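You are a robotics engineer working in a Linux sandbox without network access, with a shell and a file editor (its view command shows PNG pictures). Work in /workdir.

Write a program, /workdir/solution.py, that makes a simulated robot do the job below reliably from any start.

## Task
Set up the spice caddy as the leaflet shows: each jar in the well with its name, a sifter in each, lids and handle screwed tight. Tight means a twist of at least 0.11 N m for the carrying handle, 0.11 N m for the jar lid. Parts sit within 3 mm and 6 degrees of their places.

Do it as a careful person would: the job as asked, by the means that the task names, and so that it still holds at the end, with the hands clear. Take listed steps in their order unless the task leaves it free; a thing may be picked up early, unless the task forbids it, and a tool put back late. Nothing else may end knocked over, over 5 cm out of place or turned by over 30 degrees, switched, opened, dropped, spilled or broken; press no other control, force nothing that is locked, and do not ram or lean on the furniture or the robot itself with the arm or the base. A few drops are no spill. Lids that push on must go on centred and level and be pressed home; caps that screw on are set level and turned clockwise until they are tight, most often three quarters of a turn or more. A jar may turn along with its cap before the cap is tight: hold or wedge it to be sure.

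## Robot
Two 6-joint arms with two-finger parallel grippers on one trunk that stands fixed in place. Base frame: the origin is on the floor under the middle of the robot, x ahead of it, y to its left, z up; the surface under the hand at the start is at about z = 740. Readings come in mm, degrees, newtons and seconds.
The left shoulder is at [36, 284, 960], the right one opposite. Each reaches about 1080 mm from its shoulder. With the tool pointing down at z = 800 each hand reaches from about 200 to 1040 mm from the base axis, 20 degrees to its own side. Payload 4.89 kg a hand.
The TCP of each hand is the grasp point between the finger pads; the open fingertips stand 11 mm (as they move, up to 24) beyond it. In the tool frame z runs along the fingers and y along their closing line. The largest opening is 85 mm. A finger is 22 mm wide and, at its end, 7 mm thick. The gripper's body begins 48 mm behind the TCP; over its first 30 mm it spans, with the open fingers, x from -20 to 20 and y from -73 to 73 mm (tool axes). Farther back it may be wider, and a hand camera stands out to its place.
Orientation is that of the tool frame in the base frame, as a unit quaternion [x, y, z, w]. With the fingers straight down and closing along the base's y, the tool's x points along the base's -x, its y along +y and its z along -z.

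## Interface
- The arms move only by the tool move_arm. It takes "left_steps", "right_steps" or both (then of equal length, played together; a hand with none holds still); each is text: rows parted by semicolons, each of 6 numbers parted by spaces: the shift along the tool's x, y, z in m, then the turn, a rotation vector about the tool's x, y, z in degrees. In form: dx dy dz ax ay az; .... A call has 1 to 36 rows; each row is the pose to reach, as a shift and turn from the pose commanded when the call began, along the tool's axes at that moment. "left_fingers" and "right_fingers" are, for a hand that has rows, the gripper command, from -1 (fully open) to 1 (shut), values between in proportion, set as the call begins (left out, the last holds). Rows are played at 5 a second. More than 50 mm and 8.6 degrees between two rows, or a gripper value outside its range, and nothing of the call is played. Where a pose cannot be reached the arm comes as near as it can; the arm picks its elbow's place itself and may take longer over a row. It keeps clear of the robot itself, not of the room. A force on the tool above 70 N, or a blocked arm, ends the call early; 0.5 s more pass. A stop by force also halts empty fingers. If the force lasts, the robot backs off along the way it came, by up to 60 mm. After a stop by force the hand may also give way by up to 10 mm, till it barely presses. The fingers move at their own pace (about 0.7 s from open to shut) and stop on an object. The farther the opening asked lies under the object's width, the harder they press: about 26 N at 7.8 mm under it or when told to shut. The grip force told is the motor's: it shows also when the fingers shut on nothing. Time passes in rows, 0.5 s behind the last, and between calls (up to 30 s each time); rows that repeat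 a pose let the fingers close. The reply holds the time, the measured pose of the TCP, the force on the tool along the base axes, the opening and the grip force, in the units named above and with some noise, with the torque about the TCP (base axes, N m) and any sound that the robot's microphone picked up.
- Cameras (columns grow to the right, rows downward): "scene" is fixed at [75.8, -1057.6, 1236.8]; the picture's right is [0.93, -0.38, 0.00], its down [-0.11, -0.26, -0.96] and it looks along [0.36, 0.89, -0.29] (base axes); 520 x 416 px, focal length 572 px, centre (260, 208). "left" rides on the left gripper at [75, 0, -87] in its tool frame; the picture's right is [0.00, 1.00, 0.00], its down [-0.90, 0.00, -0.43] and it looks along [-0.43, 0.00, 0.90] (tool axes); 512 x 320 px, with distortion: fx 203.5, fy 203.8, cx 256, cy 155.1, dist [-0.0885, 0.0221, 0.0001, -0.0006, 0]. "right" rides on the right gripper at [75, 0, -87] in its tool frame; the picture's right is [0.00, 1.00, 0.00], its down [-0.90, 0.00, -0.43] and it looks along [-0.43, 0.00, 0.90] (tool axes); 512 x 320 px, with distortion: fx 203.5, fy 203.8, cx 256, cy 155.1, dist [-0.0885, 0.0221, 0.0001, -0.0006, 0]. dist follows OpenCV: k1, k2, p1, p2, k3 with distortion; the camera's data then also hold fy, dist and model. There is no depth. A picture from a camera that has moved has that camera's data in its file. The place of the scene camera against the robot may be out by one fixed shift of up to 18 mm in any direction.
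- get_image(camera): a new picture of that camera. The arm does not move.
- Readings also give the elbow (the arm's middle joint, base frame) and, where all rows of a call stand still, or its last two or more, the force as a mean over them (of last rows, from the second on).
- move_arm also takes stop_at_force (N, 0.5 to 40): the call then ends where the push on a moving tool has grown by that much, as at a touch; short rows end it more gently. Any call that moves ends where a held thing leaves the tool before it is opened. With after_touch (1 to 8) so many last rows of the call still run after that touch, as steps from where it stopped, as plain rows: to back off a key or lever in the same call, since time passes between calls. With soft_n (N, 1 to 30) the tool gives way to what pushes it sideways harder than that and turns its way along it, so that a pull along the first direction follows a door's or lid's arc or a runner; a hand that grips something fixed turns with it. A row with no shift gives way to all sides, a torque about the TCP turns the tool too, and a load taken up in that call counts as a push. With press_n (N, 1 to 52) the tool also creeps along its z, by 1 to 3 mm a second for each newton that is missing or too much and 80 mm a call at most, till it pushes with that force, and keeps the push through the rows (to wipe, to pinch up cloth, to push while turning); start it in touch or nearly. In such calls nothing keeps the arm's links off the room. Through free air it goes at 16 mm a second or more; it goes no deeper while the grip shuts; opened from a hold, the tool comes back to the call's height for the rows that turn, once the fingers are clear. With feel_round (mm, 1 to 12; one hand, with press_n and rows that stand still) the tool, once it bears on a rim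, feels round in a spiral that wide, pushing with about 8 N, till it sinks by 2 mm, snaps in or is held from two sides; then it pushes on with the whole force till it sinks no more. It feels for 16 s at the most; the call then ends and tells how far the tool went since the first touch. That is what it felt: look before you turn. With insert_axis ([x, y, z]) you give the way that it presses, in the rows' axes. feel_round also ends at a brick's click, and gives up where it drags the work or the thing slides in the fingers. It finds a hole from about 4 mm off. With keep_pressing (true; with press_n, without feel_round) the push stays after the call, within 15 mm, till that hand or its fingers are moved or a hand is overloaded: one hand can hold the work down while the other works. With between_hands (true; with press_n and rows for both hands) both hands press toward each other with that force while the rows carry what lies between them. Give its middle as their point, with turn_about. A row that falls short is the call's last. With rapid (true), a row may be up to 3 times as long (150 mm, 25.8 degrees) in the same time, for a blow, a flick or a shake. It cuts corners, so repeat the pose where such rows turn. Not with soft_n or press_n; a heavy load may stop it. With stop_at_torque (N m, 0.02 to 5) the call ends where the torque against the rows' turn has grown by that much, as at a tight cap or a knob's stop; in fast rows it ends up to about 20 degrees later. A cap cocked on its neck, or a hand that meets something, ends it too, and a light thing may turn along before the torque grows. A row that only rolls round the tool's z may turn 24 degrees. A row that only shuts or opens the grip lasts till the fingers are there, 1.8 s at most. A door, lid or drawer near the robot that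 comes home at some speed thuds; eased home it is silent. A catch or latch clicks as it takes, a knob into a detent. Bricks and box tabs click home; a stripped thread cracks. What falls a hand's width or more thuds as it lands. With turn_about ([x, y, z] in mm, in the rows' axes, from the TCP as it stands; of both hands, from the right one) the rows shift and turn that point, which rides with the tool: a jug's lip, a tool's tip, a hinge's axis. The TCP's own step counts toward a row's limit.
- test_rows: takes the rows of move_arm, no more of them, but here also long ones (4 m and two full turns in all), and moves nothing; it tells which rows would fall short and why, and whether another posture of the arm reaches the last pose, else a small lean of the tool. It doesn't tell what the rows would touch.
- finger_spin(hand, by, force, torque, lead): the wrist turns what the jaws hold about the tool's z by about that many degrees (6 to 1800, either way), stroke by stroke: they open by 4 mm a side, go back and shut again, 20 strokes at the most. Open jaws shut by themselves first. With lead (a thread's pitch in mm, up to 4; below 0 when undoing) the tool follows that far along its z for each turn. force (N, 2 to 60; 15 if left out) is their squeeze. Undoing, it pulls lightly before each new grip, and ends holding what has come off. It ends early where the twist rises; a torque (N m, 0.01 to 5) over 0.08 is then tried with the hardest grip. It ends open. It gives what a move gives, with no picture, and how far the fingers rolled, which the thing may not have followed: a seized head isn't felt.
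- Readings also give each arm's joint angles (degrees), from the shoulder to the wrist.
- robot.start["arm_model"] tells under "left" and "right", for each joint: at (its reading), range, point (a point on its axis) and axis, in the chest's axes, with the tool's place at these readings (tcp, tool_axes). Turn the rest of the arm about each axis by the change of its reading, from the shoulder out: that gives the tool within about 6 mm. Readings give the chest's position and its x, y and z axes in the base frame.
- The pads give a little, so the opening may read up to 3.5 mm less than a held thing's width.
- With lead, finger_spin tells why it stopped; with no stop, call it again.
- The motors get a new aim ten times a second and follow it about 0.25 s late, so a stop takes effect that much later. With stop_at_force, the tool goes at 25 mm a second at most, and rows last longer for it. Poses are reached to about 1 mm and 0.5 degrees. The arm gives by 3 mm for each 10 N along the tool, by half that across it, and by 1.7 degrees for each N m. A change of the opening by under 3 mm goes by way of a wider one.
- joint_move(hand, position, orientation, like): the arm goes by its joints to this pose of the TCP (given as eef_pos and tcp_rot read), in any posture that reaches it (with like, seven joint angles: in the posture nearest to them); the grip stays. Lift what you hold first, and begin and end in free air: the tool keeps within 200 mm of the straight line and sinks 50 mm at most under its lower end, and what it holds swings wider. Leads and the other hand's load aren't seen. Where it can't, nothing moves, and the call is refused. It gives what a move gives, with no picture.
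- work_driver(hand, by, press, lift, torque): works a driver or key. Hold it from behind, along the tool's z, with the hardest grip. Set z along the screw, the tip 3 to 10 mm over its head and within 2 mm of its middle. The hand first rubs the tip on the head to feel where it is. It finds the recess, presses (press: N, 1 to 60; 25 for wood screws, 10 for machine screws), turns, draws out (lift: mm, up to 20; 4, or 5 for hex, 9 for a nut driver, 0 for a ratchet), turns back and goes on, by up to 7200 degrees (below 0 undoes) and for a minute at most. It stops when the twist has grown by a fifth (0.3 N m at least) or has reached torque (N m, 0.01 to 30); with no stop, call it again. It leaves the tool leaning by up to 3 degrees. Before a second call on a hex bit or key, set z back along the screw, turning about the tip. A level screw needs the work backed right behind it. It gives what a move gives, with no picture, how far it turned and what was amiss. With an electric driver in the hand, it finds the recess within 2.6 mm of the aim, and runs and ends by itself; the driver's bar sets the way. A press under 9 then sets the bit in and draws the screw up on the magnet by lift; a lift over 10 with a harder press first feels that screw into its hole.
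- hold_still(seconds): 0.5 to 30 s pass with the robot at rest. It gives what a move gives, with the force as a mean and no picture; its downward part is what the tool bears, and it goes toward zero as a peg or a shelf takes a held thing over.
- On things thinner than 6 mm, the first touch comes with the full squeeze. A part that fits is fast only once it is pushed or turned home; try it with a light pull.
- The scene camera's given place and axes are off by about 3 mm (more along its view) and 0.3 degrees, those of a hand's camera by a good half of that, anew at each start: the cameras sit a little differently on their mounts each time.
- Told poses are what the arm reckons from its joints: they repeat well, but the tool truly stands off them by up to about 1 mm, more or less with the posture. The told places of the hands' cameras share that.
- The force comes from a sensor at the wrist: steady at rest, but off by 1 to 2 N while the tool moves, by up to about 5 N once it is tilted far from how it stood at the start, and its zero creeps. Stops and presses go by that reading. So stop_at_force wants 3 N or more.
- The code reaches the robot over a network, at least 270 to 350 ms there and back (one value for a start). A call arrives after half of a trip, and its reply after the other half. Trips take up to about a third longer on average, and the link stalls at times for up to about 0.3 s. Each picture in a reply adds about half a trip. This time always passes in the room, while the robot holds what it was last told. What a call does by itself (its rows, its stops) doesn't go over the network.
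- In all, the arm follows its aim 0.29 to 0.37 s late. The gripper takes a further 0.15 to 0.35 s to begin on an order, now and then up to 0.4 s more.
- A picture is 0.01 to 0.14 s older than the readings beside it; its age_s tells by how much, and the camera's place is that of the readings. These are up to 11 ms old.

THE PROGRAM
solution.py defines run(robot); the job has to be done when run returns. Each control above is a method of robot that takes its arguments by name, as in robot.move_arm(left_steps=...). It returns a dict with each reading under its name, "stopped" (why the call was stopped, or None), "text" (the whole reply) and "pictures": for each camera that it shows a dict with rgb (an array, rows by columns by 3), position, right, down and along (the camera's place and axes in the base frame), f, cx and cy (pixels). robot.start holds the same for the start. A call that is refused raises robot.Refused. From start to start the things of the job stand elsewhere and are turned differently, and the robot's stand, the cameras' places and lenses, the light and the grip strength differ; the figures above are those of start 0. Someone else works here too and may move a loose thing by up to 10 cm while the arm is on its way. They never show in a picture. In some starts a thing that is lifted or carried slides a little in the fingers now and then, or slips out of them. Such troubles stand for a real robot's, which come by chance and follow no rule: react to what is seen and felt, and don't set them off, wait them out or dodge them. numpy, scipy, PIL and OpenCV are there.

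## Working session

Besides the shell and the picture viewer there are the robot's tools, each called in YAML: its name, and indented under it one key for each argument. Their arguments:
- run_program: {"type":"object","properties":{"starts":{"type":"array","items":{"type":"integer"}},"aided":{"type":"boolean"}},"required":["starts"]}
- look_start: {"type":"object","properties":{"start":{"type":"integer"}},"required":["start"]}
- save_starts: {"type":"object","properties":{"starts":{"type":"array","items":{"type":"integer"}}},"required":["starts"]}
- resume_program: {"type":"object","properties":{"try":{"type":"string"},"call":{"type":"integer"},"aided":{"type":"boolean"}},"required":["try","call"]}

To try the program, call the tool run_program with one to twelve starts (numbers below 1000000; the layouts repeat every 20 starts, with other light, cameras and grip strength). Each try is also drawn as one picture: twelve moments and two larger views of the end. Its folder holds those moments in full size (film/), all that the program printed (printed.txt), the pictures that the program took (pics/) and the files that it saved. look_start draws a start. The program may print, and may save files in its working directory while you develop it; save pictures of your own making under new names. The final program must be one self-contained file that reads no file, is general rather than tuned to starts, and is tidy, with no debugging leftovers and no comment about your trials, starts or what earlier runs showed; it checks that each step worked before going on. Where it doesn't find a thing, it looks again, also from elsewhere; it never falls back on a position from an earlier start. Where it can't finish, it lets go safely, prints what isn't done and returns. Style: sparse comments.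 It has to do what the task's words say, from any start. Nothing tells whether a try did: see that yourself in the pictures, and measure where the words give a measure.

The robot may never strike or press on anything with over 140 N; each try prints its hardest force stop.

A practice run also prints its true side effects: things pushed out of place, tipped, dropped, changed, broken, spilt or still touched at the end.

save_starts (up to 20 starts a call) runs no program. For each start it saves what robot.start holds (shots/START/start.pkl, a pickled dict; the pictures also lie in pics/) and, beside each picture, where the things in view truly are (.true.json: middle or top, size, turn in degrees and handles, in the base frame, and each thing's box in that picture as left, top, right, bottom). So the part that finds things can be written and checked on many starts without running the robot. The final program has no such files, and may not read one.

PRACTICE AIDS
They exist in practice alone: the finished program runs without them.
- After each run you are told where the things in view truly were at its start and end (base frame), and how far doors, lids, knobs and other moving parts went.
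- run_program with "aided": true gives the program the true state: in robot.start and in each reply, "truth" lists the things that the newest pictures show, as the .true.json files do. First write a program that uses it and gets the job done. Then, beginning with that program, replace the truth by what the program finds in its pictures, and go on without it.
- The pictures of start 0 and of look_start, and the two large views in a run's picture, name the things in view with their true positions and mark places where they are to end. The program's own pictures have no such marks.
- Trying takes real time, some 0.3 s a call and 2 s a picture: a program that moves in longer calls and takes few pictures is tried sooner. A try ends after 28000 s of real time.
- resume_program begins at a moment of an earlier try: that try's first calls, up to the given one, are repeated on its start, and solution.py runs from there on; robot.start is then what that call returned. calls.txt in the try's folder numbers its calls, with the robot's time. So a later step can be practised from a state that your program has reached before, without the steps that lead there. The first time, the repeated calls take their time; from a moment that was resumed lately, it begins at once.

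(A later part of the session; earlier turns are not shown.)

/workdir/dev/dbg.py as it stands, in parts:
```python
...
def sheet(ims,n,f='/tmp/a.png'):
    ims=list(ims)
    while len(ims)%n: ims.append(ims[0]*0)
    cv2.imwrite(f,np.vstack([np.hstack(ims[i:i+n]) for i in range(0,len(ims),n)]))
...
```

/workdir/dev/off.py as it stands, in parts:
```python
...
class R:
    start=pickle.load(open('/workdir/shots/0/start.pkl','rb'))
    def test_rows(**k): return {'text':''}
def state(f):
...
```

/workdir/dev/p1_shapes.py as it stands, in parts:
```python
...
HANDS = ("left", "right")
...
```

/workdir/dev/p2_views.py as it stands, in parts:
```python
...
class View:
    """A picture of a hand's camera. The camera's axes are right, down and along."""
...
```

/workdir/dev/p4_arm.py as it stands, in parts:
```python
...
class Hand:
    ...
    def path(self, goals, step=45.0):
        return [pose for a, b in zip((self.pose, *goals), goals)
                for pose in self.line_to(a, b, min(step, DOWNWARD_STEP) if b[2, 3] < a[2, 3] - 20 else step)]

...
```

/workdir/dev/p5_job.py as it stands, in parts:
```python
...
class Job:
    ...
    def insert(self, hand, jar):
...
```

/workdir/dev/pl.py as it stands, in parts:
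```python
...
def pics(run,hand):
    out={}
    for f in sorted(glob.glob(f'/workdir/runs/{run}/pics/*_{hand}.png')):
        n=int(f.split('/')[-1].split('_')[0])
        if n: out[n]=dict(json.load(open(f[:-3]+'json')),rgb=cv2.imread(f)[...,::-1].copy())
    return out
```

run_program:
  starts: [100,101,102,103,104,105,106,107,108,109,110,111]

```text
start 100: the program ran to its end; ended at 1320 s after 539 calls; force stops 0; side effects: none; picture: runs/028_start100/film.png
truly, at the start (base frame, mm): spice caddy middle [575.0, 75.0, 775.0], turned -90.0 degrees; paprika jar middle [703.0, -18.0, 802.0], turned -177.0 degrees; sifter insert middle [534.0, 460.0, 747.0], turned -118.0 degrees; chives jar middle [630.0, -195.0, 802.0], turned 62.0 degrees; sifter insert middle [625.0, 463.0, 747.0], turned 75.0 degrees; garlic jar middle [740.0, 50.0, 802.0], turned 24.0 degrees; sifter insert middle [468.0, 325.0, 747.0], turned 82.0 degrees; pepper jar middle [661.0, 265.0, 802.0], turned 59.0 degrees; sifter insert middle [714.0, 398.0, 759.0], turned -11.0 degrees; carrying handle middle [717.0, -117.0, 827.0], turned -3.0 degrees; jar lid middle [477.0, 2.0, 758.0], turned -168.0 degrees; jar lid middle [723.0, -210.0, 764.0], turned -110.0 degrees; jar lid middle [653.0, -300.0, 759.0], turned 30.0 degrees; jar lid middle [486.0, -67.0, 761.0], turned -16.0 degrees; short walnut board middle [635.0, 75.0, 752.0], turned -90.0 degrees
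truly, at the end (base frame, mm): spice caddy middle [575.0, 75.0, 775.0], turned -90.0 degrees; paprika jar middle [575.0, 201.0, 812.0], turned 179.0 degrees; chives jar middle [575.0, 127.0, 812.0], turned -1.0 degrees; garlic jar middle [575.0, 23.0, 812.0], turned -91.0 degrees; pepper jar middle [576.0, -51.0, 812.0], turned 89.0 degrees; carrying handle middle [575.0, 75.0, 863.0], turned -24.0 degrees; jar lid middle [575.0, 127.0, 861.0], turned 80.0 degrees; jar lid middle [575.0, 23.0, 861.0], turned -142.0 degrees; jar lid middle [576.0, -51.0, 861.0], turned 53.0 degrees; jar lid middle [575.0, 201.0, 861.0], turned -152.0 degrees
Setback: the garlic jar slipped out of the fingers.
Setback: the garlic jar slipped out of the fingers.
Setback: the garlic jar slipped out of the fingers.
The spice caddy is set up.

start 101: the program ran to its end; ended at 1092 s after 439 calls; force stops 0; side effects: none; picture: runs/028_start101/film.png
truly, at the start (base frame, mm): spice caddy middle [625.0, 75.0, 775.0], turned -90.0 degrees; paprika jar middle [657.0, 367.0, 802.0], turned -167.0 degrees; sifter insert middle [703.0, 427.0, 759.0], turned -101.0 degrees; chives jar middle [635.0, -131.0, 802.0], turned -127.0 degrees; sifter insert middle [770.0, 382.0, 759.0], turned -50.0 degrees; garlic jar middle [598.0, 287.0, 802.0], turned 18.0 degrees; sifter insert middle [614.0, 475.0, 747.0], turned 50.0 degrees; pepper jar middle [475.0, 44.0, 762.0], turned 168.0 degrees; sifter insert middle [790.0, 142.0, 759.0], turned 33.0 degrees; carrying handle middle [880.0, -191.0, 815.0], turned -66.0 degrees; jar lid middle [587.0, -308.0, 752.0], turned 135.0 degrees; jar lid middle [559.0, -197.0, 764.0], turned 178.0 degrees; jar lid middle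 [697.0, -298.0, 760.0], turned -147.0 degrees; jar lid middle [809.0, -94.0, 764.0], turned -97.0 degrees; short walnut board middle [685.0, 75.0, 752.0], turned -90.0 degrees
truly, at the end (base frame, mm): spice caddy middle [626.0, 75.0, 775.0], turned -90.0 degrees; paprika jar middle [626.0, 201.0, 812.0], turned 179.0 degrees; chives jar middle [625.0, 127.0, 812.0], turned 89.0 degrees; garlic jar middle [625.0, 23.0, 812.0], turned 88.0 degrees; pepper jar middle [626.0, -50.0, 812.0], turned -1.0 degrees; carrying handle middle [626.0, 75.0, 863.0], turned -67.0 degrees; jar lid middle [625.0, 127.0, 861.0], turned 50.0 degrees; jar lid middle [626.0, -50.0, 861.0], turned 92.0 degrees; jar lid middle [626.0, 201.0, 861.0], turned 174.0 degrees; jar lid middle [625.0, 23.0, 861.0], turned -142.0 degrees
Setback: the pepper jar slipped out of the fingers.
Setback: the pepper jar slipped out of the fingers.
The spice caddy is set up.

start 102: the program ran to its end; ended at 932 s after 434 calls; force stops 0; side effects: none; picture: runs/028_start102/film.png
truly, at the start (base frame, mm): spice caddy middle [516.0, 30.0, 771.0], turned 19.0 degrees; paprika jar middle [780.0, 245.0, 802.0], turned 50.0 degrees; sifter insert middle [530.0, 341.0, 750.0], turned 159.0 degrees; chives jar middle [792.0, -184.0, 802.0], turned 164.0 degrees; sifter insert middle [608.0, 290.0, 759.0], turned 91.0 degrees; garlic jar middle [805.0, 171.0, 802.0], turned 1.0 degrees; sifter insert middle [756.0, 383.0, 759.0], turned -165.0 degrees; pepper jar middle [745.0, 70.0, 802.0], turned -90.0 degrees; sifter insert middle [626.0, 406.0, 747.0], turned -161.0 degrees; carrying handle middle [764.0, -5.0, 827.0], turned 109.0 degrees; jar lid middle [510.0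, -259.0, 752.0], turned -130.0 degrees; jar lid middle [846.0, -255.0, 758.0], turned 23.0 degrees; jar lid middle [673.0, -366.0, 752.0], turned -2.0 degrees; jar lid middle [618.0, -299.0, 764.0], turned 26.0 degrees
truly, at the end (base frame, mm): spice caddy middle [515.0, 30.0, 771.0], turned 19.0 degrees; paprika jar middle [393.0, -10.0, 802.0], turned 18.0 degrees; chives jar middle [463.0, 14.0, 805.0], turned -163.0 degrees; garlic jar middle [561.0, 47.0, 810.0], turned -73.0 degrees; pepper jar middle [631.0, 71.0, 813.0], turned -161.0 degrees; carrying handle middle [510.0, 30.0, 859.0], turned -158.0 degrees; jar lid middle [629.0, 71.0, 862.0], turned -102.0 degrees; jar lid middle [391.0, -10.0, 850.0], turned -19.0 degrees; jar lid middle [461.0, 13.0, 854.0], turned 10.0 degrees; jar lid middle [559.0, 47.0, 859.0], turned 102.0 degrees
The spice caddy is set up.

start 103: the program ran to its end; ended at 898 s after 421 calls; force stops 0; side effects: none; picture: runs/028_start103/film.png
truly, at the start (base frame, mm): spice caddy middle [544.0, -36.0, 772.0], turned 175.0 degrees; paprika jar middle [771.0, 183.0, 802.0], turned -9.0 degrees; sifter insert middle [750.0, 285.0, 759.0], turned 26.0 degrees; chives jar middle [806.0, -146.0, 802.0], turned -105.0 degrees; sifter insert middle [581.0, 297.0, 759.0], turned -179.0 degrees; garlic jar middle [579.0, 117.0, 802.0], turned 75.0 degrees; sifter insert middle [511.0, 122.0, 747.0], turned 160.0 degrees; pepper jar middle [625.0, -144.0, 802.0], turned -127.0 degrees; sifter insert middle [616.0, 357.0, 747.0], turned -114.0 degrees; carrying handle middle [515.0, -164.0, 815.0], turned -64.0 degrees; jar lid middle [668.0, -410.0, 752.0], turned 27.0 degrees; jar lid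 middle [705.0, -177.0, 764.0], turned -166.0 degrees; jar lid middle [513.0, -255.0, 752.0], turned -35.0 degrees; jar lid middle [525.0, -335.0, 758.0], turned -105.0 degrees; short walnut board middle [685.0, -25.0, 752.0], turned -90.0 degrees
truly, at the end (base frame, mm): spice caddy middle [543.0, -36.0, 772.0], turned 174.0 degrees; paprika jar middle [666.0, -48.0, 816.0], turned -97.0 degrees; chives jar middle [592.0, -41.0, 812.0], turned 83.0 degrees; garlic jar middle [489.0, -31.0, 806.0], turned 83.0 degrees; pepper jar middle [416.0, -24.0, 802.0], turned -97.0 degrees; carrying handle middle [538.0, -36.0, 860.0], turned 3.0 degrees; jar lid middle [589.0, -41.0, 861.0], turned 169.0 degrees; jar lid middle [486.0, -31.0, 855.0], turned 92.0 degrees; jar lid middle [413.0, -24.0, 850.0], turned -67.0 degrees; jar lid middle [663.0, -48.0, 865.0], turned -120.0 degrees
The spice caddy is set up.

start 104: the program ran to its end; ended at 922 s after 435 calls; force stops 0; side effects: none; picture: runs/028_start104/film.png
truly, at the start (base frame, mm): spice caddy middle [597.0, -18.0, 773.0], turned -123.0 degrees; paprika jar middle [821.0, -46.0, 802.0], turned 95.0 degrees; sifter insert middle [738.0, 203.0, 759.0], turned -171.0 degrees; chives jar middle [849.0, -389.0, 802.0], turned 45.0 degrees; sifter insert middle [803.0, 210.0, 759.0], turned 115.0 degrees; garlic jar middle [780.0, 99.0, 802.0], turned -91.0 degrees; sifter insert middle [583.0, 210.0, 759.0], turned -31.0 degrees; pepper jar middle [692.0, 296.0, 802.0], turned -143.0 degrees; sifter insert middle [606.0, 298.0, 759.0], turned -33.0 degrees; carrying handle middle [761.0, -351.0, 827.0], turned -118.0 degrees; jar lid middle [678.0, -419.0, 752.0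], turned -110.0 degrees; jar lid middle [610.0, -321.0, 764.0], turned 103.0 degrees; jar lid middle [546.0, -231.0, 752.0], turned 19.0 degrees; jar lid middle [748.0, -275.0, 764.0], turned 32.0 degrees; short walnut board middle [718.0, -36.0, 752.0], turned -91.0 degrees
truly, at the end (base frame, mm): spice caddy middle [598.0, -16.0, 773.0], turned -121.0 degrees; paprika jar middle [661.0, 91.0, 813.0], turned 57.0 degrees; chives jar middle [623.0, 28.0, 811.0], turned -33.0 degrees; garlic jar middle [568.0, -61.0, 809.0], turned -33.0 degrees; pepper jar middle [531.0, -124.0, 807.0], turned 148.0 degrees; carrying handle middle [594.0, -16.0, 861.0], turned -147.0 degrees; jar lid middle [659.0, 91.0, 862.0], turned 171.0 degrees; jar lid middle [566.0, -61.0, 857.0], turned 40.0 degrees; jar lid middle [529.0, -124.0, 856.0], turned -68.0 degrees; jar lid middle [621.0, 28.0, 860.0], turned -172.0 degrees
The spice caddy is set up.

start 105: the program ran to its end; ended at 1668 s after 735 calls; force stops 0; side effects: none; picture: runs/028_start105/film.png
truly, at the start (base frame, mm): spice caddy middle [575.0, 75.0, 775.0], turned -90.0 degrees; paprika jar middle [740.0, -98.0, 802.0], turned -110.0 degrees; sifter insert middle [485.0, 110.0, 753.0], turned -59.0 degrees; chives jar middle [394.0, -229.0, 762.0], turned -103.0 degrees; sifter insert middle [485.0, 231.0, 753.0], turned -95.0 degrees; garlic jar middle [729.0, 290.0, 802.0], turned 134.0 degrees; sifter insert middle [567.0, 290.0, 759.0], turned 81.0 degrees; pepper jar middle [556.0, -173.0, 802.0], turned 176.0 degrees; sifter insert middle [647.0, 473.0, 747.0], turned 146.0 degrees; carrying handle middle [740.0, -362.0, 753.0], turned 177.0 degrees; jar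 lid middle [578.0, -305.0, 758.0], turned 178.0 degrees; jar lid middle [801.0, -215.0, 752.0], turned 143.0 degrees; jar lid middle [684.0, 71.0, 764.0], turned 70.0 degrees; jar lid middle [481.0, -31.0, 759.0], turned 23.0 degrees; short walnut board middle [635.0, 75.0, 752.0], turned -90.0 degrees; spice caddy leaflet middle [906.0, 141.0, 873.0], turned -93.0 degrees
truly, at the end (base frame, mm): spice caddy middle [575.0, 75.0, 775.0], turned -90.0 degrees; paprika jar middle [575.0, 201.0, 812.0], turned -91.0 degrees; chives jar middle [575.0, 127.0, 812.0], turned -92.0 degrees; garlic jar middle [575.0, 23.0, 812.0], turned 179.0 degrees; pepper jar middle [575.0, -51.0, 812.0], turned 179.0 degrees; carrying handle middle [575.0, 75.0, 863.0], turned 155.0 degrees; jar lid middle [575.0, -51.0, 861.0], turned -168.0 degrees; jar lid middle [575.0, 23.0, 861.0], turned 113.0 degrees; jar lid middle [575.0, 201.0, 861.0], turned -59.0 degrees; jar lid middle [575.0, 127.0, 861.0], turned -161.0 degrees
Setback: the lid slipped out of the fingers.
Setback: the lid could not be reached.
Setback: the lid could not be reached.
Setback: the lid could not be reached.
Setback: the lid could not be reached.
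Setback: the lid could not be reached.
Setback: the lid could not be reached.
Setback: the lid does not stay upright.
The spice caddy is set up.

start 106: the program ran to its end; ended at 951 s after 452 calls; force stops 0; side effects: none; picture: runs/028_start106/film.png
truly, at the start (base frame, mm): spice caddy middle [523.0, 73.0, 771.0], turned -18.0 degrees; paprika jar middle [600.0, -280.0, 802.0], turned 104.0 degrees; sifter insert middle [566.0, 344.0, 753.0], turned -152.0 degrees; chives jar middle [814.0, -332.0, 802.0], turned 136.0 degrees; sifter insert middle [808.0, 203.0, 759.0], turned -113.0 degrees; garlic jar middle [589.0, -109.0, 802.0], turned -59.0 degrees; sifter insert middle [675.0, -102.0, 759.0], turned 163.0 degrees; pepper jar middle [772.0, 281.0, 802.0], turned -37.0 degrees; sifter insert middle [691.0, 319.0, 759.0], turned 113.0 degrees; carrying handle middle [812.0, 23.0, 827.0], turned 103.0 degrees; jar lid middle [526.0, -365.0, 758.0], turned -90.0 degrees; jar lid middle [685.0, -180.0, 764.0], turned -63.0 degrees; jar lid middle [715.0, -398.0, 760.0], turned -109.0 degrees; jar lid middle [769.0, -233.0, 764.0], turned -87.0 degrees; short walnut board middle [685.0, -25.0, 752.0], turned -90.0 degrees
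truly, at the end (base frame, mm): spice caddy middle [520.0, 72.0, 771.0], turned -17.0 degrees; paprika jar middle [398.0, 110.0, 802.0], turned 161.0 degrees; chives jar middle [469.0, 88.0, 805.0], turned 161.0 degrees; garlic jar middle [567.0, 57.0, 810.0], turned 72.0 degrees; pepper jar middle [638.0, 34.0, 814.0], turned -107.0 degrees; carrying handle middle [516.0, 72.0, 859.0], turned 156.0 degrees; jar lid middle [466.0, 88.0, 854.0], turned 157.0 degrees; jar lid middle [565.0, 57.0, 859.0], turned -38.0 degrees; jar lid middle [396.0, 110.0, 850.0], turned -77.0 degrees; jar lid middle [635.0, 34.0, 863.0], turned -84.0 degrees
Setback: the right arm was stopped (out of reach).
The spice caddy is set up.

start 107: the program ran to its end; ended at 2317 s after 1198 calls; force stops 0; side effects: none; picture: runs/028_start107/film.png
truly, at the start (base frame, mm): spice caddy middle [540.0, 51.0, 772.0], turned -146.0 degrees; paprika jar middle [922.0, -220.0, 762.0], turned -163.0 degrees; sifter insert middle [520.0, 232.0, 747.0], turned -145.0 degrees; chives jar middle [805.0, 98.0, 802.0], turned 117.0 degrees; sifter insert middle [677.0, 282.0, 759.0], turned 79.0 degrees; garlic jar middle [636.0, 500.0, 762.0], turned -90.0 degrees; sifter insert middle [533.0, 417.0, 753.0], turned -119.0 degrees; pepper jar middle [620.0, 273.0, 802.0], turned -178.0 degrees; sifter insert middle [536.0, 307.0, 754.0], turned 96.0 degrees; carrying handle middle [551.0, -110.0, 827.0], turned 111.0 degrees; jar lid middle [709.0, -301.0, 759.0], turned 80.0 degrees; jar lid middle [601.0, -175.0, 764.0], turned 158.0 degrees; jar lid middle [766.0, -226.0, 764.0], turned 144.0 degrees; jar lid middle [639.0, -251.0, 764.0], turned -174.0 degrees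; short walnut board middle [685.0, 75.0, 752.0], turned -90.0 degrees
truly, at the end (base frame, mm): spice caddy middle [539.0, 51.0, 772.0], turned -146.0 degrees; paprika jar middle [641.0, 122.0, 815.0], turned -57.0 degrees; chives jar middle [579.0, 80.0, 811.0], turned -57.0 degrees; garlic jar middle [493.0, 22.0, 806.0], turned 122.0 degrees; pepper jar middle [432.0, -19.0, 802.0], turned 122.0 degrees; carrying handle middle [533.0, 51.0, 860.0], turned -137.0 degrees; jar lid middle [631.0, 121.0, 875.0], turned -30.0 degrees; jar lid middle [490.0, 22.0, 855.0], turned 91.0 degrees; jar lid middle [576.0, 80.0, 860.0], turned -124.0 degrees; jar lid middle [429.0, -19.0, 851.0], turned 56.0 degrees
Setback: the fingers met something beside the lid.
Setback: the lid was not found.
Setback: the lid was not found.
Setback: the lid was not found.
Setback: the lid was not found.
Setback: the lid was not found.
Setback: the lid was not found.
Setback: the lid was not found.
Setback: the lid was not found.
Setback: the lid was not found.
Setback: the lid was not found.
Not done: set a lid on the paprika jar; tighten the lid of the paprika jar.

start 108: the program ran to its end; ended at 1074 s after 487 calls; force stops 0; side effects: none; picture: runs/028_start108/film.png
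truly, at the start (base frame, mm): spice caddy middle [675.0, -25.0, 775.0], turned -90.0 degrees; paprika jar middle [723.0, -304.0, 802.0], turned 31.0 degrees; sifter insert middle [568.0, -39.0, 747.0], turned -72.0 degrees; chives jar middle [764.0, -231.0, 802.0], turned 32.0 degrees; sifter insert middle [789.0, 328.0, 759.0], turned -129.0 degrees; garlic jar middle [507.0, 252.0, 762.0], turned -80.0 degrees; sifter insert middle [862.0, -20.0, 759.0], turned 161.0 degrees; pepper jar middle [821.0, 211.0, 802.0], turned -40.0 degrees; sifter insert middle [575.0, 165.0, 747.0], turned 20.0 degrees; carrying handle middle [511.0, -139.0, 753.0], turned 94.0 degrees; jar lid middle [588.0, -354.0, 762.0], turned 141.0 degrees; jar lid middle [587.0, -212.0, 761.0], turned -4.0 degrees; jar lid middle [870.0, -363.0, 764.0], turned -120.0 degrees; jar lid middle [736.0, -380.0, 764.0], turned -127.0 degrees; short walnut board middle [735.0, -25.0, 752.0], turned -90.0 degrees
truly, at the end (base frame, mm): spice caddy middle [676.0, -25.0, 775.0], turned -90.0 degrees; paprika jar middle [676.0, 101.0, 812.0], turned -2.0 degrees; chives jar middle [676.0, 27.0, 812.0], turned -91.0 degrees; garlic jar middle [676.0, -77.0, 812.0], turned -1.0 degrees; pepper jar middle [677.0, -151.0, 812.0], turned -1.0 degrees; carrying handle middle [676.0, -25.0, 863.0], turned 24.0 degrees; jar lid middle [677.0, -151.0, 861.0], turned 74.0 degrees; jar lid middle [676.0, 27.0, 861.0], turned 173.0 degrees; jar lid middle [676.0, 101.0, 861.0], turned 116.0 degrees; jar lid middle [676.0, -77.0, 861.0], turned -144.0 degrees
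Setback: the handle slipped out of the fingers.
Setback: the right arm was stopped (stopped in row 1 (right hand): the held thing left the tool; the commanded pose is now the measured one).
Setback: the lid does not sit well in the fingers.
The spice caddy is set up.

start 109: the program ran to its end; ended at 1045 s after 497 calls; force stops 0; side effects: none; picture: runs/028_start109/film.png
truly, at the start (base frame, mm): spice caddy middle [599.0, -29.0, 775.0], turned 93.0 degrees; paprika jar middle [710.0, 124.0, 802.0], turned 58.0 degrees; sifter insert middle [754.0, 200.0, 759.0], turned -67.0 degrees; chives jar middle [738.0, -170.0, 802.0], turned -115.0 degrees; sifter insert middle [485.0, 321.0, 753.0], turned 119.0 degrees; garlic jar middle [624.0, 411.0, 762.0], turned -118.0 degrees; sifter insert middle [600.0, 193.0, 759.0], turned -132.0 degrees; pepper jar middle [717.0, -11.0, 802.0], turned -54.0 degrees; sifter insert middle [484.0, 121.0, 754.0], turned -118.0 degrees; carrying handle middle [580.0, -268.0, 827.0], turned 58.0 degrees; jar lid middle [487.0, -222.0, 761.0], turned -90.0 degrees; jar lid middle [482.0, -341.0, 760.0], turned -33.0 degrees; jar lid middle [464.0, -31.0, 752.0], turned -30.0 degrees; jar lid middle [741.0, -342.0, 764.0], turned -20.0 degrees; short walnut board middle [635.0, -25.0, 752.0], turned -90.0 degrees; spice caddy leaflet middle [904.0, -46.0, 873.0], turned -88.0 degrees
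truly, at the end (base frame, mm): spice caddy middle [599.0, -29.0, 775.0], turned 93.0 degrees; paprika jar middle [606.0, -155.0, 812.0], turned 92.0 degrees; sifter insert middle [597.0, 22.0, 863.0], turned -142.0 degrees; chives jar middle [602.0, -80.0, 812.0], turned 3.0 degrees; sifter insert middle [618.0, 66.0, 805.0], turned 5.0 degrees; garlic jar middle [597.0, 22.0, 812.0], turned 93.0 degrees; sifter insert middle [602.0, -80.0, 863.0], turned -14.0 degrees; pepper jar middle [593.0, 97.0, 812.0], turned 3.0 degrees; sifter insert middle [592.0, 97.0, 863.0], turned -128.0 degrees; carrying handle middle [599.0, -29.0, 863.0], turned 53.0 degrees; jar lid middle [487.0, -222.0, 761.0], turned -90.0 degrees; jar lid middle [482.0, -341.0, 759.0], turned -33.0 degrees; jar lid middle [464.0, -31.0, 752.0], turned -30.0 degrees; jar lid middle [742.0, -342.0, 764.0], turned -20.0 degrees
Setback: the sifter slipped out of the fingers.
Setback: the sifter could not be reached.
Setback: the sifter could not be reached.
Setback: the sifter could not be reached.
Setback: the sifter could not be reached.
Setback: the sifter could not be reached.
Setback: the sifter could not be reached.
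Setback: the sifter could not be reached.
Setback: the sifter could not be reached.
Setback: the sifter could not be reached.
Setback: the sifter could not be reached.
Setback: the sifter could not be reached.
Setback: the sifter could not be reached.
Not done: put a sifter in the paprika jar; set a lid on the garlic jar; set a lid on the pepper jar; tighten the lid of the garlic jar; tighten the lid of the pepper jar; set a lid on the chives jar; set a lid on the paprika jar; tighten the lid of the chives jar; tighten the lid of the paprika jar.

start 110: the program ran to its end; ended at 1152 s after 518 calls; force stops 0; side effects: none; picture: runs/028_start110/film.png
truly, at the start (base frame, mm): spice caddy middle [625.0, -25.0, 775.0], turned -90.0 degrees; paprika jar middle [470.0, 117.0, 762.0], turned -9.0 degrees; sifter insert middle [765.0, 89.0, 759.0], turned 26.0 degrees; chives jar middle [466.0, 48.0, 762.0], turned -49.0 degrees; sifter insert middle [765.0, 232.0, 759.0], turned -148.0 degrees; garlic jar middle [794.0, -146.0, 802.0], turned 2.0 degrees; sifter insert middle [513.0, 152.0, 747.0], turned -142.0 degrees; pepper jar middle [645.0, 257.0, 802.0], turned -34.0 degrees; sifter insert middle [535.0, 218.0, 753.0], turned -118.0 degrees; carrying handle middle [464.0, -136.0, 753.0], turned 84.0 degrees; jar lid middle [553.0, -248.0, 764.0], turned 45.0 degrees; jar lid middle [521.0, -342.0, 752.0], turned -16.0 degrees; jar lid middle [652.0, -398.0, 760.0], turned -152.0 degrees; jar lid middle [841.0, -353.0, 759.0], turned -126.0 degrees; short walnut board middle [685.0, -25.0, 752.0], turned -90.0 degrees
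truly, at the end (base frame, mm): spice caddy middle [626.0, -25.0, 775.0], turned -90.0 degrees; paprika jar middle [626.0, 101.0, 812.0], turned 89.0 degrees; chives jar middle [626.0, 27.0, 812.0], turned -92.0 degrees; garlic jar middle [626.0, -76.0, 812.0], turned 88.0 degrees; pepper jar middle [626.0, -150.0, 812.0], turned -1.0 degrees; carrying handle middle [626.0, -25.0, 863.0], turned 13.0 degrees; jar lid middle [626.0, -76.0, 861.0], turned 14.0 degrees; jar lid middle [626.0, -150.0, 861.0], turned -87.0 degrees; jar lid middle [626.0, 101.0, 861.0], turned 166.0 degrees; jar lid middle [626.0, 27.0, 861.0], turned 61.0 degrees
Setback: the fingers met something on the way to the chives jar.
Setback: the fingers met something on the way to the chives jar.
Setback: the fingers met something on the way to the chives jar.
The spice caddy is set up.

start 111: the program ran to its end; ended at 1355 s after 529 calls; force stops 0; side effects: none; picture: runs/028_start111/film.png
truly, at the start (base frame, mm): spice caddy middle [625.0, 75.0, 775.0], turned -90.0 degrees; paprika jar middle [476.0, -187.0, 762.0], turned -91.0 degrees; sifter insert middle [761.0, 117.0, 759.0], turned 150.0 degrees; chives jar middle [766.0, -23.0, 802.0], turned -80.0 degrees; sifter insert middle [784.0, 344.0, 759.0], turned 77.0 degrees; garlic jar middle [768.0, 214.0, 802.0], turned 38.0 degrees; sifter insert middle [687.0, 406.0, 759.0], turned 162.0 degrees; pepper jar middle [512.0, 243.0, 790.0], turned -119.0 degrees; sifter insert middle [551.0, 325.0, 759.0], turned 119.0 degrees; carrying handle middle [910.0, -238.0, 753.0], turned 85.0 degrees; jar lid middle [525.0, 52.0, 758.0], turned 133.0 degrees; jar lid middle [605.0, -296.0, 760.0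], turned 26.0 degrees; jar lid middle [764.0, -125.0, 764.0], turned -127.0 degrees; jar lid middle [713.0, -213.0, 764.0], turned -108.0 degrees; short walnut board middle [685.0, 75.0, 752.0], turned -90.0 degrees
truly, at the end (base frame, mm): spice caddy middle [628.0, 76.0, 775.0], turned -91.0 degrees; paprika jar middle [629.0, 202.0, 812.0], turned -92.0 degrees; chives jar middle [628.0, 128.0, 812.0], turned 88.0 degrees; garlic jar middle [627.0, 24.0, 812.0], turned 88.0 degrees; pepper jar middle [626.0, -50.0, 812.0], turned -92.0 degrees; carrying handle middle [628.0, 76.0, 863.0], turned -156.0 degrees; jar lid middle [628.0, 128.0, 861.0], turned -69.0 degrees; jar lid middle [629.0, 202.0, 861.0], turned -17.0 degrees; jar lid middle [627.0, 24.0, 861.0], turned -177.0 degrees; jar lid middle [626.0, -50.0, 861.0], turned -180.0 degrees
Setback: the handle slipped out of the fingers.
Setback: the chives jar slipped out of the fingers.
Setback: the sifter slipped out of the fingers.
Setback: the sifter slipped out of the fingers.
Setback: the left arm was stopped (stopped in row 1 (left hand): the held thing left the tool; the commanded pose is now the measured one).
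The spice caddy is set up.
```

```bash
cd /workdir/runs/028_start107; ls; ls pics | wc -l; cat /workdir/dev/pl.py; cat /workdir/dev/dbg.py; grep -n "" calls.txt | sed -n 1,5p | cut -c1-300
```

```text
calls.txt
film
film.png
pics
printed.txt
solution.py
952
import sys; sys.path.insert(0,'/workdir/dev')
from off import *
import json,glob
def pics(run,hand):
    out={}
    for f in sorted(glob.glob(f'/workdir/runs/{run}/pics/*_{hand}.png')):
        n=int(f.split('/')[-1].split('_')[0])
        if n: out[n]=dict(json.load(open(f[:-3]+'json')),rgb=cv2.imread(f)[...,::-1].copy())
    return out
import sys; sys.path.insert(0,'/workdir/dev')
from p3_world import *
import p3_world
from data import *
np.set_printoptions(suppress=True,precision=2,linewidth=200)
def mkviews(S):
    M={h:calibrate([p for p in S if p['hand']==h and p['width']>84][:4]) for h in HANDS}
    V=[]
    for p in S:
        v=View(p,p['width'],*M[p['hand']]);v.hand=p['hand'];v.tag=p['tag'];v.p=p;V.append(v)
    return V,M
def crop(view,items,centre,size=50,z=5,gam=.7,txt=''):
    c=view.project(np.asarray(centre,float)).round()
    A=np.array([[z,0,-(c[0]-size)*z],[0,z,-(c[1]-size)*z]],float)
    im=cv2.warpAffine(view.image[...,::-1].copy(),A,(int(2*size*z),int(2*size*z)),flags=cv2.INTER_CUBIC)
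    im=(255*(np.clip(im,0,255)/255)**gam).astype(np.uint8)
    for k,(shape,pose) in enumerate(items):
        e=visible_edges(shape,pose,view,[])
        for q in view.project(apply(pose,e[:,:3])):
            q=A@np.r_[q,1]
            cv2.circle(im,(int(q[0]*16),int(q[1]*16)),14,[(255,255,0),(255,0,255),(0,255,0)][k%3],-1,cv2.LINE_AA,4)
    cv2.putText(im,txt,(2,12),0,.42,(0,255,255),1)
    return im
def sheet(ims,n,f='/tmp/a.png'):
    ims=list(ims)
    while len(ims)%n: ims.append(ims[0]*0)
    cv2.imwrite(f,np.vstack([np.hstack(ims[i:i+n]) for i in range(0,len(ims),n)]))
SH={'spice caddy':caddy_shape(),'carrying handle':HandleShape(),'jar lid':lid_shape(),'sifter insert':sifter_shape(),**{k+' jar':jar_shape(k) for k in WELLS}}
def board_of(n,T):
    b=[t for t in T if 'board' in t['name']]
    return np.array(b[0]['centre'][:2])
def tpose(t,B):
    c=np.array(t['centre'],float);R=turn(UP*t['yaw'])
    if t['name']=='spice caddy': return pose_of(c+[0,0,12],turn([0,-t['tilt'],0])@R)
    if 2<t['tilt']<60:
        d=c[:2]-B;o=np.abs(d)-(140,360);k=o.argmax();out=np.zeros(3);out[k]=np.sign(d[k])
        R=turn(np.cross(UP,out)*t['tilt'])@R
    return pose_of(c,R)

PAL={'wood':(60,70,90),'bamboo':(0,140,255),'pale':(160,230,255),'dark':(120,0,120),'white':(255,255,255),'red':(0,0,255),'green':(0,220,0),'blue':(255,60,0),'yellow':(0,255,255)}
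def cmap(v): return sum(v.colours[k][...,None]/255*np.array(c) for k,c in PAL.items()).astype(np.uint8)
def loadrun(r):
    S=pickle.load(open(f'/workdir/runs/{r}/shots.pkl','rb'))
    M={h:calibrate([p for p in S if p['hand']==h][:6]) for h in HANDS}
    V=[]
    for i,p in enumerate(S):
        v=View(p,p['width'],*M[p['hand']]);v.p=p;v.n=i;V.append(v)
    return V
1:1 1.3 s move_arm
2:2 3.1 s move_arm
3:3 3.4 s get_image
4:4 3.8 s get_image
5:5 6.0 s move_arm
```

View /workdir/runs/028_start107/film.png

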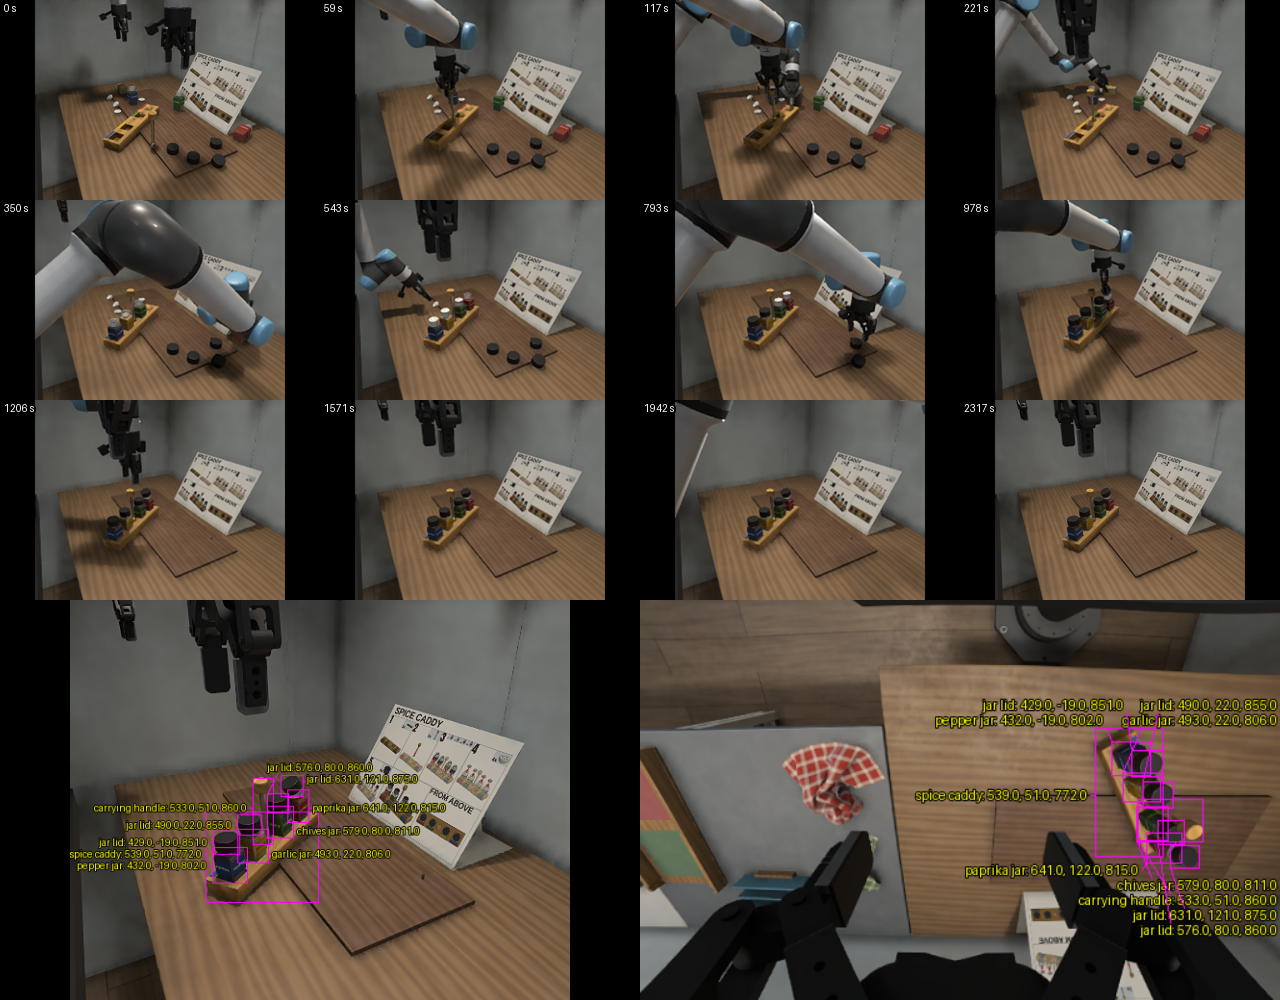

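```bash
cd /workdir/runs/028_start107; awk '$2>840 && $2<1120' calls.txt | tr '\n' ';' | sed 's/ s / /g; s/move_arm/M/g; s/get_image/IMG/g; s/test_rows/T/g'; echo; ls pics | sed -n 150,330p | grep png | tr '\n' ' '; cat /workdir/dev/off.py; cat pics/100_*.json | head -c 600
```

```text
393 841.9 M;394 843.5 M;395 849.7 M;396 853.1 M;397 853.4 IMG;398 856.7 M;399 858.5 M;400 860.5 M;401 860.8 IMG;402 862.6 M;403 864.5 M;404 866.5 M;405 866.8 IMG;406 868.6 M;407 870.6 M;408 872.6 M;409 872.9 IMG;410 874.7 M;411 876.6 M;412 878.6 M;413 878.9 IMG;414 880.7 M;415 882.6 M;416 884.6 M;417 884.9 IMG;418 886.8 M;419 888.6 M;420 890.6 M;421 891.0 IMG;422 892.8 M;423 894.7 M;424 896.7 M;425 897.0 IMG;426 898.8 M;427 900.8 M;428 902.8 M;429 903.1 IMG;430 904.9 M;431 906.8 M;432 908.8 M;433 909.1 IMG;434 910.9 M;435 912.8 M;436 914.8 M;437 915.1 IMG;438 916.9 M;439 918.8 M;440 920.8 M;441 921.1 IMG;442 922.9 M;443 924.8 M;444 926.8 M;445 927.1 IMG;446 928.5 M;447 930.9 M;448 931.2 IMG;449 934.6 M;450 936.5 M;451 938.4 M;452 938.6 IMG;453 940.5 M;454 942.4 M;455 944.2 M;456 944.5 IMG;457 946.3 M;458 948.3 M;459 950.1 M;460 950.4 IMG;461 952.2 M;462 954.1 M;463 955.9 M;464 956.2 IMG;465 958.0 M;466 960.0 M;467 961.8 M;468 962.1 IMG;469 963.9 M;470 965.8 M;471 967.6 M;472 968.1 IMG;473 969.9 M;474 971.8 M;475 973.6 M;476 973.9 IMG;477 975.7 M;478 977.7 M;479 979.5 M;480 979.8 IMG;481 981.6 M;482 984.6 M;483 984.9 IMG;484 986.9 M;485 988.9 M;486 989.2 IMG;487 996.8 M;488 1001.6 M;489 1001.9 IMG;490 1004.0 M;491 1005.9 M;492 1008.1 M;493 1014.6 M;494 1014.9 IMG;495 1016.7 M;496 1018.7 M;497 1020.7 M;498 1023.0 M;499 1025.0 M;500 1026.8 M;501 1028.6 M;502 1030.9 M;503 1032.9 M;504 1034.5 M;505 1036.3 M;506 1038.6 M;507 1040.6 M;508 1042.4 M;509 1044.4 M;510 1046.7 M;511 1048.7 M;512 1050.8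 M;513 1052.6 M;514 1055.1 M;515 1057.1 M;516 1058.7 M;517 1060.1 M;518 1062.6 M;519 1064.2 M;520 1065.8 M;521 1067.4 M;522 1069.7 M;523 1074.8 M;524 1076.4 M;525 1077.6 M;526 1079.9 M;527 1081.3 M;528 1082.9 M;529 1084.1 M;530 1086.1 M;531 1086.4 IMG;532 1091.5 M;533 1091.8 IMG;534 1093.8 M;535 1095.5 M;536 1095.8 T;537 1097.4 M;538 1101.0 M;539 1103.2 M;540 1104.8 M;541 1109.7 M;542 1114.2 M;543 1114.5 IMG;544 1116.7 M;545 1117.0 IMG;546 1119.3 M;547 1119.7 IMG;
1092_right.png 1094_left.png 1095_right.png 1097_left.png 1098_right.png 1100_left.png 1101_right.png 1103_left.png 1104_right.png 1106_left.png 1107_right.png 1110_left.png 1112_left.png 1114_left.png 1116_left.png 1118_left.png 111_left.png 1120_left.png 1124_right.png 1126_right.png 1128_right.png 1130_right.png 1132_right.png 1134_right.png 1137_left.png 1138_right.png 1140_left.png 1141_right.png 1143_left.png 1144_right.png 1146_left.png 1147_right.png 1149_left.png 1150_right.png 1152_left.png 1153_right.png 1157_left.png 1158_right.png 1160_left.png 1161_right.png 1163_left.png 1164_right.png 1166_left.png 1167_right.png 1169_left.png 1170_right.png 1172_left.png 1173_right.png 1176_left.png 1178_left.png 1180_left.png 1182_left.png 1185_left.png 1187_left.png 1190_right.png 1192_right.png 1194_right.png 1196_right.png 1198_right.png 119_left.png 1200_right.png 1203_left.png 1204_right.png 1206_left.png 1207_right.png 1209_left.png 1210_right.png 1212_left.png 1213_right.png 1215_left.png 1216_right.png 1218_left.png 1219_right.png 1223_left.png 1224_right.png 1226_left.png 1227_right.png 1229_left.png 1230_right.png 1232_left.png 1233_right.png 1235_left.png 1236_right.png 1238_left.png 1239_right.png 1242_left.png 1244_left.png 1247_left.png 1249_left.png 1251_left.png 1253_left.png import sys; sys.path.insert(0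,'/workdir/dev')
from dbg import *
from p5_job import *
class R:
    start=pickle.load(open('/workdir/shots/0/start.pkl','rb'))
    def test_rows(**k): return {'text':''}
def state(f):
    s=pickle.load(open(f,'rb'));j=Job(R);w=j.world
    w.caddy.pose,w.board.pose,w.limits=s['caddy'],s['board'],s['limits'];w.walls,w.leaflet=[[Solid(*x) for x in g] for g in s['solids']]
    for p,x in zip(w.parts,s['parts']): p.pose,p.seat=x
    for h,(pose,width,held,grip) in zip(j.hands,s['hands']):
        h.pose,h.grip,h.held=pose,grip,None if held is None else w.parts[held];h.reply=dict(h.reply,**{h.name+'_grip_width':width})
    return j
{"position": [636.9, 427.2, 935.9], "right": [-1.0, -0.0034, 0.0033], "down": [-0.0016, 0.8987, 0.4385], "along": [-0.0044, 0.4385, -0.8987], "f": 203.5, "cx": 256.0, "cy": 155.1, "fy": 203.8, "dist": [-0.0885, 0.0221, 0.0001, -0.0006, 0], "model": "radial", "age_s": 0.048}
```

```bash
cd /workdir/runs/028_start107; cat > /tmp/v.py <<'E'
import sys; sys.path.insert(0,'/workdir/dev')
from pl import *
run='028_start107'
P={h:pics(run,h) for h in HANDS}
allp=sorted([(n,h) for h in HANDS for n in P[h]])
calls=[l.split() for l in open(f'/workdir/runs/{run}/calls.txt') if 'get_image' in l]
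print(len(allp),len(calls))
for (n,h),c in zip(allp,calls):
    if 800<float(c[1])<1125:
        v=View(P[h][n],40); print(c[0],c[1],n,h,v.tool[:3,3].round(1),v.tool[:3,2].round(3),v.tool[:3,0].round(2))
E
python3 /tmp/v.py
```

```text
473 473
379 805.3 428 right [582.90  78.30 976.70] [ 0.01  0.01 -1.00] [0.59 0.81 0.02]
383 820.1 432 right [573.30  79.10 881.30] [ 0.08 -0.00 -1.00] [0.97 0.24 0.08]
386 824.4 435 right [568.40  78.80 948.50] [ 0.08 -0.00 -1.00] [0.97 0.24 0.08]
390 835.5 440 right [ 710.10 -304.90  837.00] [ 0.03  0.03 -1.00] [-0.02  1.00  0.03]
397 853.4 447 right [628.70 120.30 980.30] [ 0.07  0.01 -1.00] [ 0.90 -0.44  0.06]
401 860.8 451 right [632.60 120.80 916.90] [ 0.06 -0.00 -1.00] [ 0.90 -0.44  0.06]
405 866.8 455 right [633.60 120.60 917.00] [ 0.06  0.01 -1.00] [ 0.90 -0.44  0.05]
409 872.9 459 right [631.60 121.70 915.60] [ 0.06  0.01 -1.00] [ 0.90 -0.44  0.05]
413 878.9 463 right [635.10 119.80 917.70] [ 0.06  0.00 -1.00] [ 0.90 -0.44  0.05]
417 884.9 468 right [629.70 122.70 915.00] [ 0.07  0.01 -1.00] [ 0.90 -0.44  0.06]
421 891.0 472 right [633.90 122.80 916.40] [ 0.06  0.00 -1.00] [ 0.90 -0.44  0.05]
425 897.0 476 right [631.90 119.80 916.40] [ 0.06  0.01 -1.00] [ 0.90 -0.44  0.05]
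429 903.1 480 right [631.70 123.80 916.20] [ 0.06  0.01 -1.00] [ 0.90 -0.44  0.05]
433 909.1 484 right [630.30 120.20 916.00] [ 0.06 -0.00 -1.00] [ 0.90 -0.44  0.06]
437 915.1 488 right [633.80 119.50 916.90] [ 0.06  0.01 -1.00] [ 0.90 -0.44  0.05]
441 921.1 492 right [634.90 121.60 917.50] [ 0.06  0.00 -1.00] [ 0.90 -0.44  0.05]
445 927.1 496 right [629.70 123.80 915.30] [ 0.07  0.01 -1.00] [ 0.90 -0.44  0.06]
448 931.2 500 right [629.90 121.20 980.60] [ 0.06  0.00 -1.00] [ 0.90 -0.44  0.05]
452 938.6 504 right [631.70 122.50 916.10] [ 0.06  0.01 -1.00] [ 0.90 -0.44  0.05]
456 944.5 508 right [633.30 121.30 917.00] [ 0.07  0.00 -1.00] [ 0.90 -0.44  0.06]
460 950.4 512 right [630.10 123.30 915.70] [ 0.06  0.00 -1.00] [ 0.90 -0.44  0.05]
464 956.2 516 right [634.80 120.60 917.30] [ 0.06  0.00 -1.00] [ 0.90 -0.44  0.05]
468 962.1 520 right [629.70 124.20 914.80] [ 0.06  0.01 -1.00] [ 0.90 -0.44  0.05]
472 968.1 524 right [632.20 123.10 916.00] [ 0.06  0.00 -1.00] [ 0.90 -0.44  0.05]
476 973.9 528 right [631.90 121.70 915.70] [ 0.07  0.01 -1.00] [ 0.90 -0.44  0.06]
480 979.8 533 right [630.80 124.70 915.30] [ 0.06  0.00 -1.00] [ 0.90 -0.44  0.05]
483 984.9 536 right [632.40 121.70 884.80] [ 0.06  0.00 -1.00] [ 0.90 -0.44  0.05]
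486 989.2 539 right [627.30 121.10 951.70] [ 0.06  0.00 -1.00] [ 0.90 -0.44  0.05]
489 1001.9 542 right [421.70 -27.00 936.00] [ 0.33  0.56 -0.76] [0.38 0.66 0.65]
494 1014.9 547 left [570.00  78.30 942.90] [ 0.05 -0.00 -1.00] [0.83 0.56 0.04]
531 1086.4 586 left [571.70  79.30 939.90] [ 0.06  0.00 -1.00] [0.83 0.56 0.05]
533 1091.8 588 left [633.40 120.80 946.80] [ 0.06  0.00 -1.00] [-0.76  0.65 -0.04]
543 1114.5 598 left [ 579.90  122.30 1029.50] [ 0.00  0.00 -1.00] [-1.00 -0.00 -0.00]
545 1117.0 600 left [ 659.20  191.30 1029.60] [ 0.00  0.00 -1.00] [-1.00 -0.00 -0.00]
547 1119.7 602 left [ 657.90   51.40 1030.00] [ 0.00  0.00 -1.00] [-1.00  0.01 -0.00]
```

```bash
cd /workdir/runs/028_start107; cat > /tmp/v.py <<'E'
import sys; sys.path.insert(0,'/workdir/dev')
from pl import *
run='028_start107'
P={h:pics(run,h) for h in HANDS}
ims=[]
for n,h in ((428,'right'),(440,'right'),(447,'right'),(451,'right'),(500,'right'),(533,'right'),(536,'right'),(539,'right'),(588,'left')):
    im=P[h][n]['rgb'][60:280,130:382,::-1]; im=cv2.resize(im,None,fx=2,fy=2,interpolation=cv2.INTER_CUBIC); im=(255*(im/255)**.6).astype(np.uint8)
    cv2.putText(im,str(n),(2,14),0,.5,(0,255,255),1); ims.append(im)
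sheet(ims,3)
E
python3 /tmp/v.py
```

```text
(no output)
```

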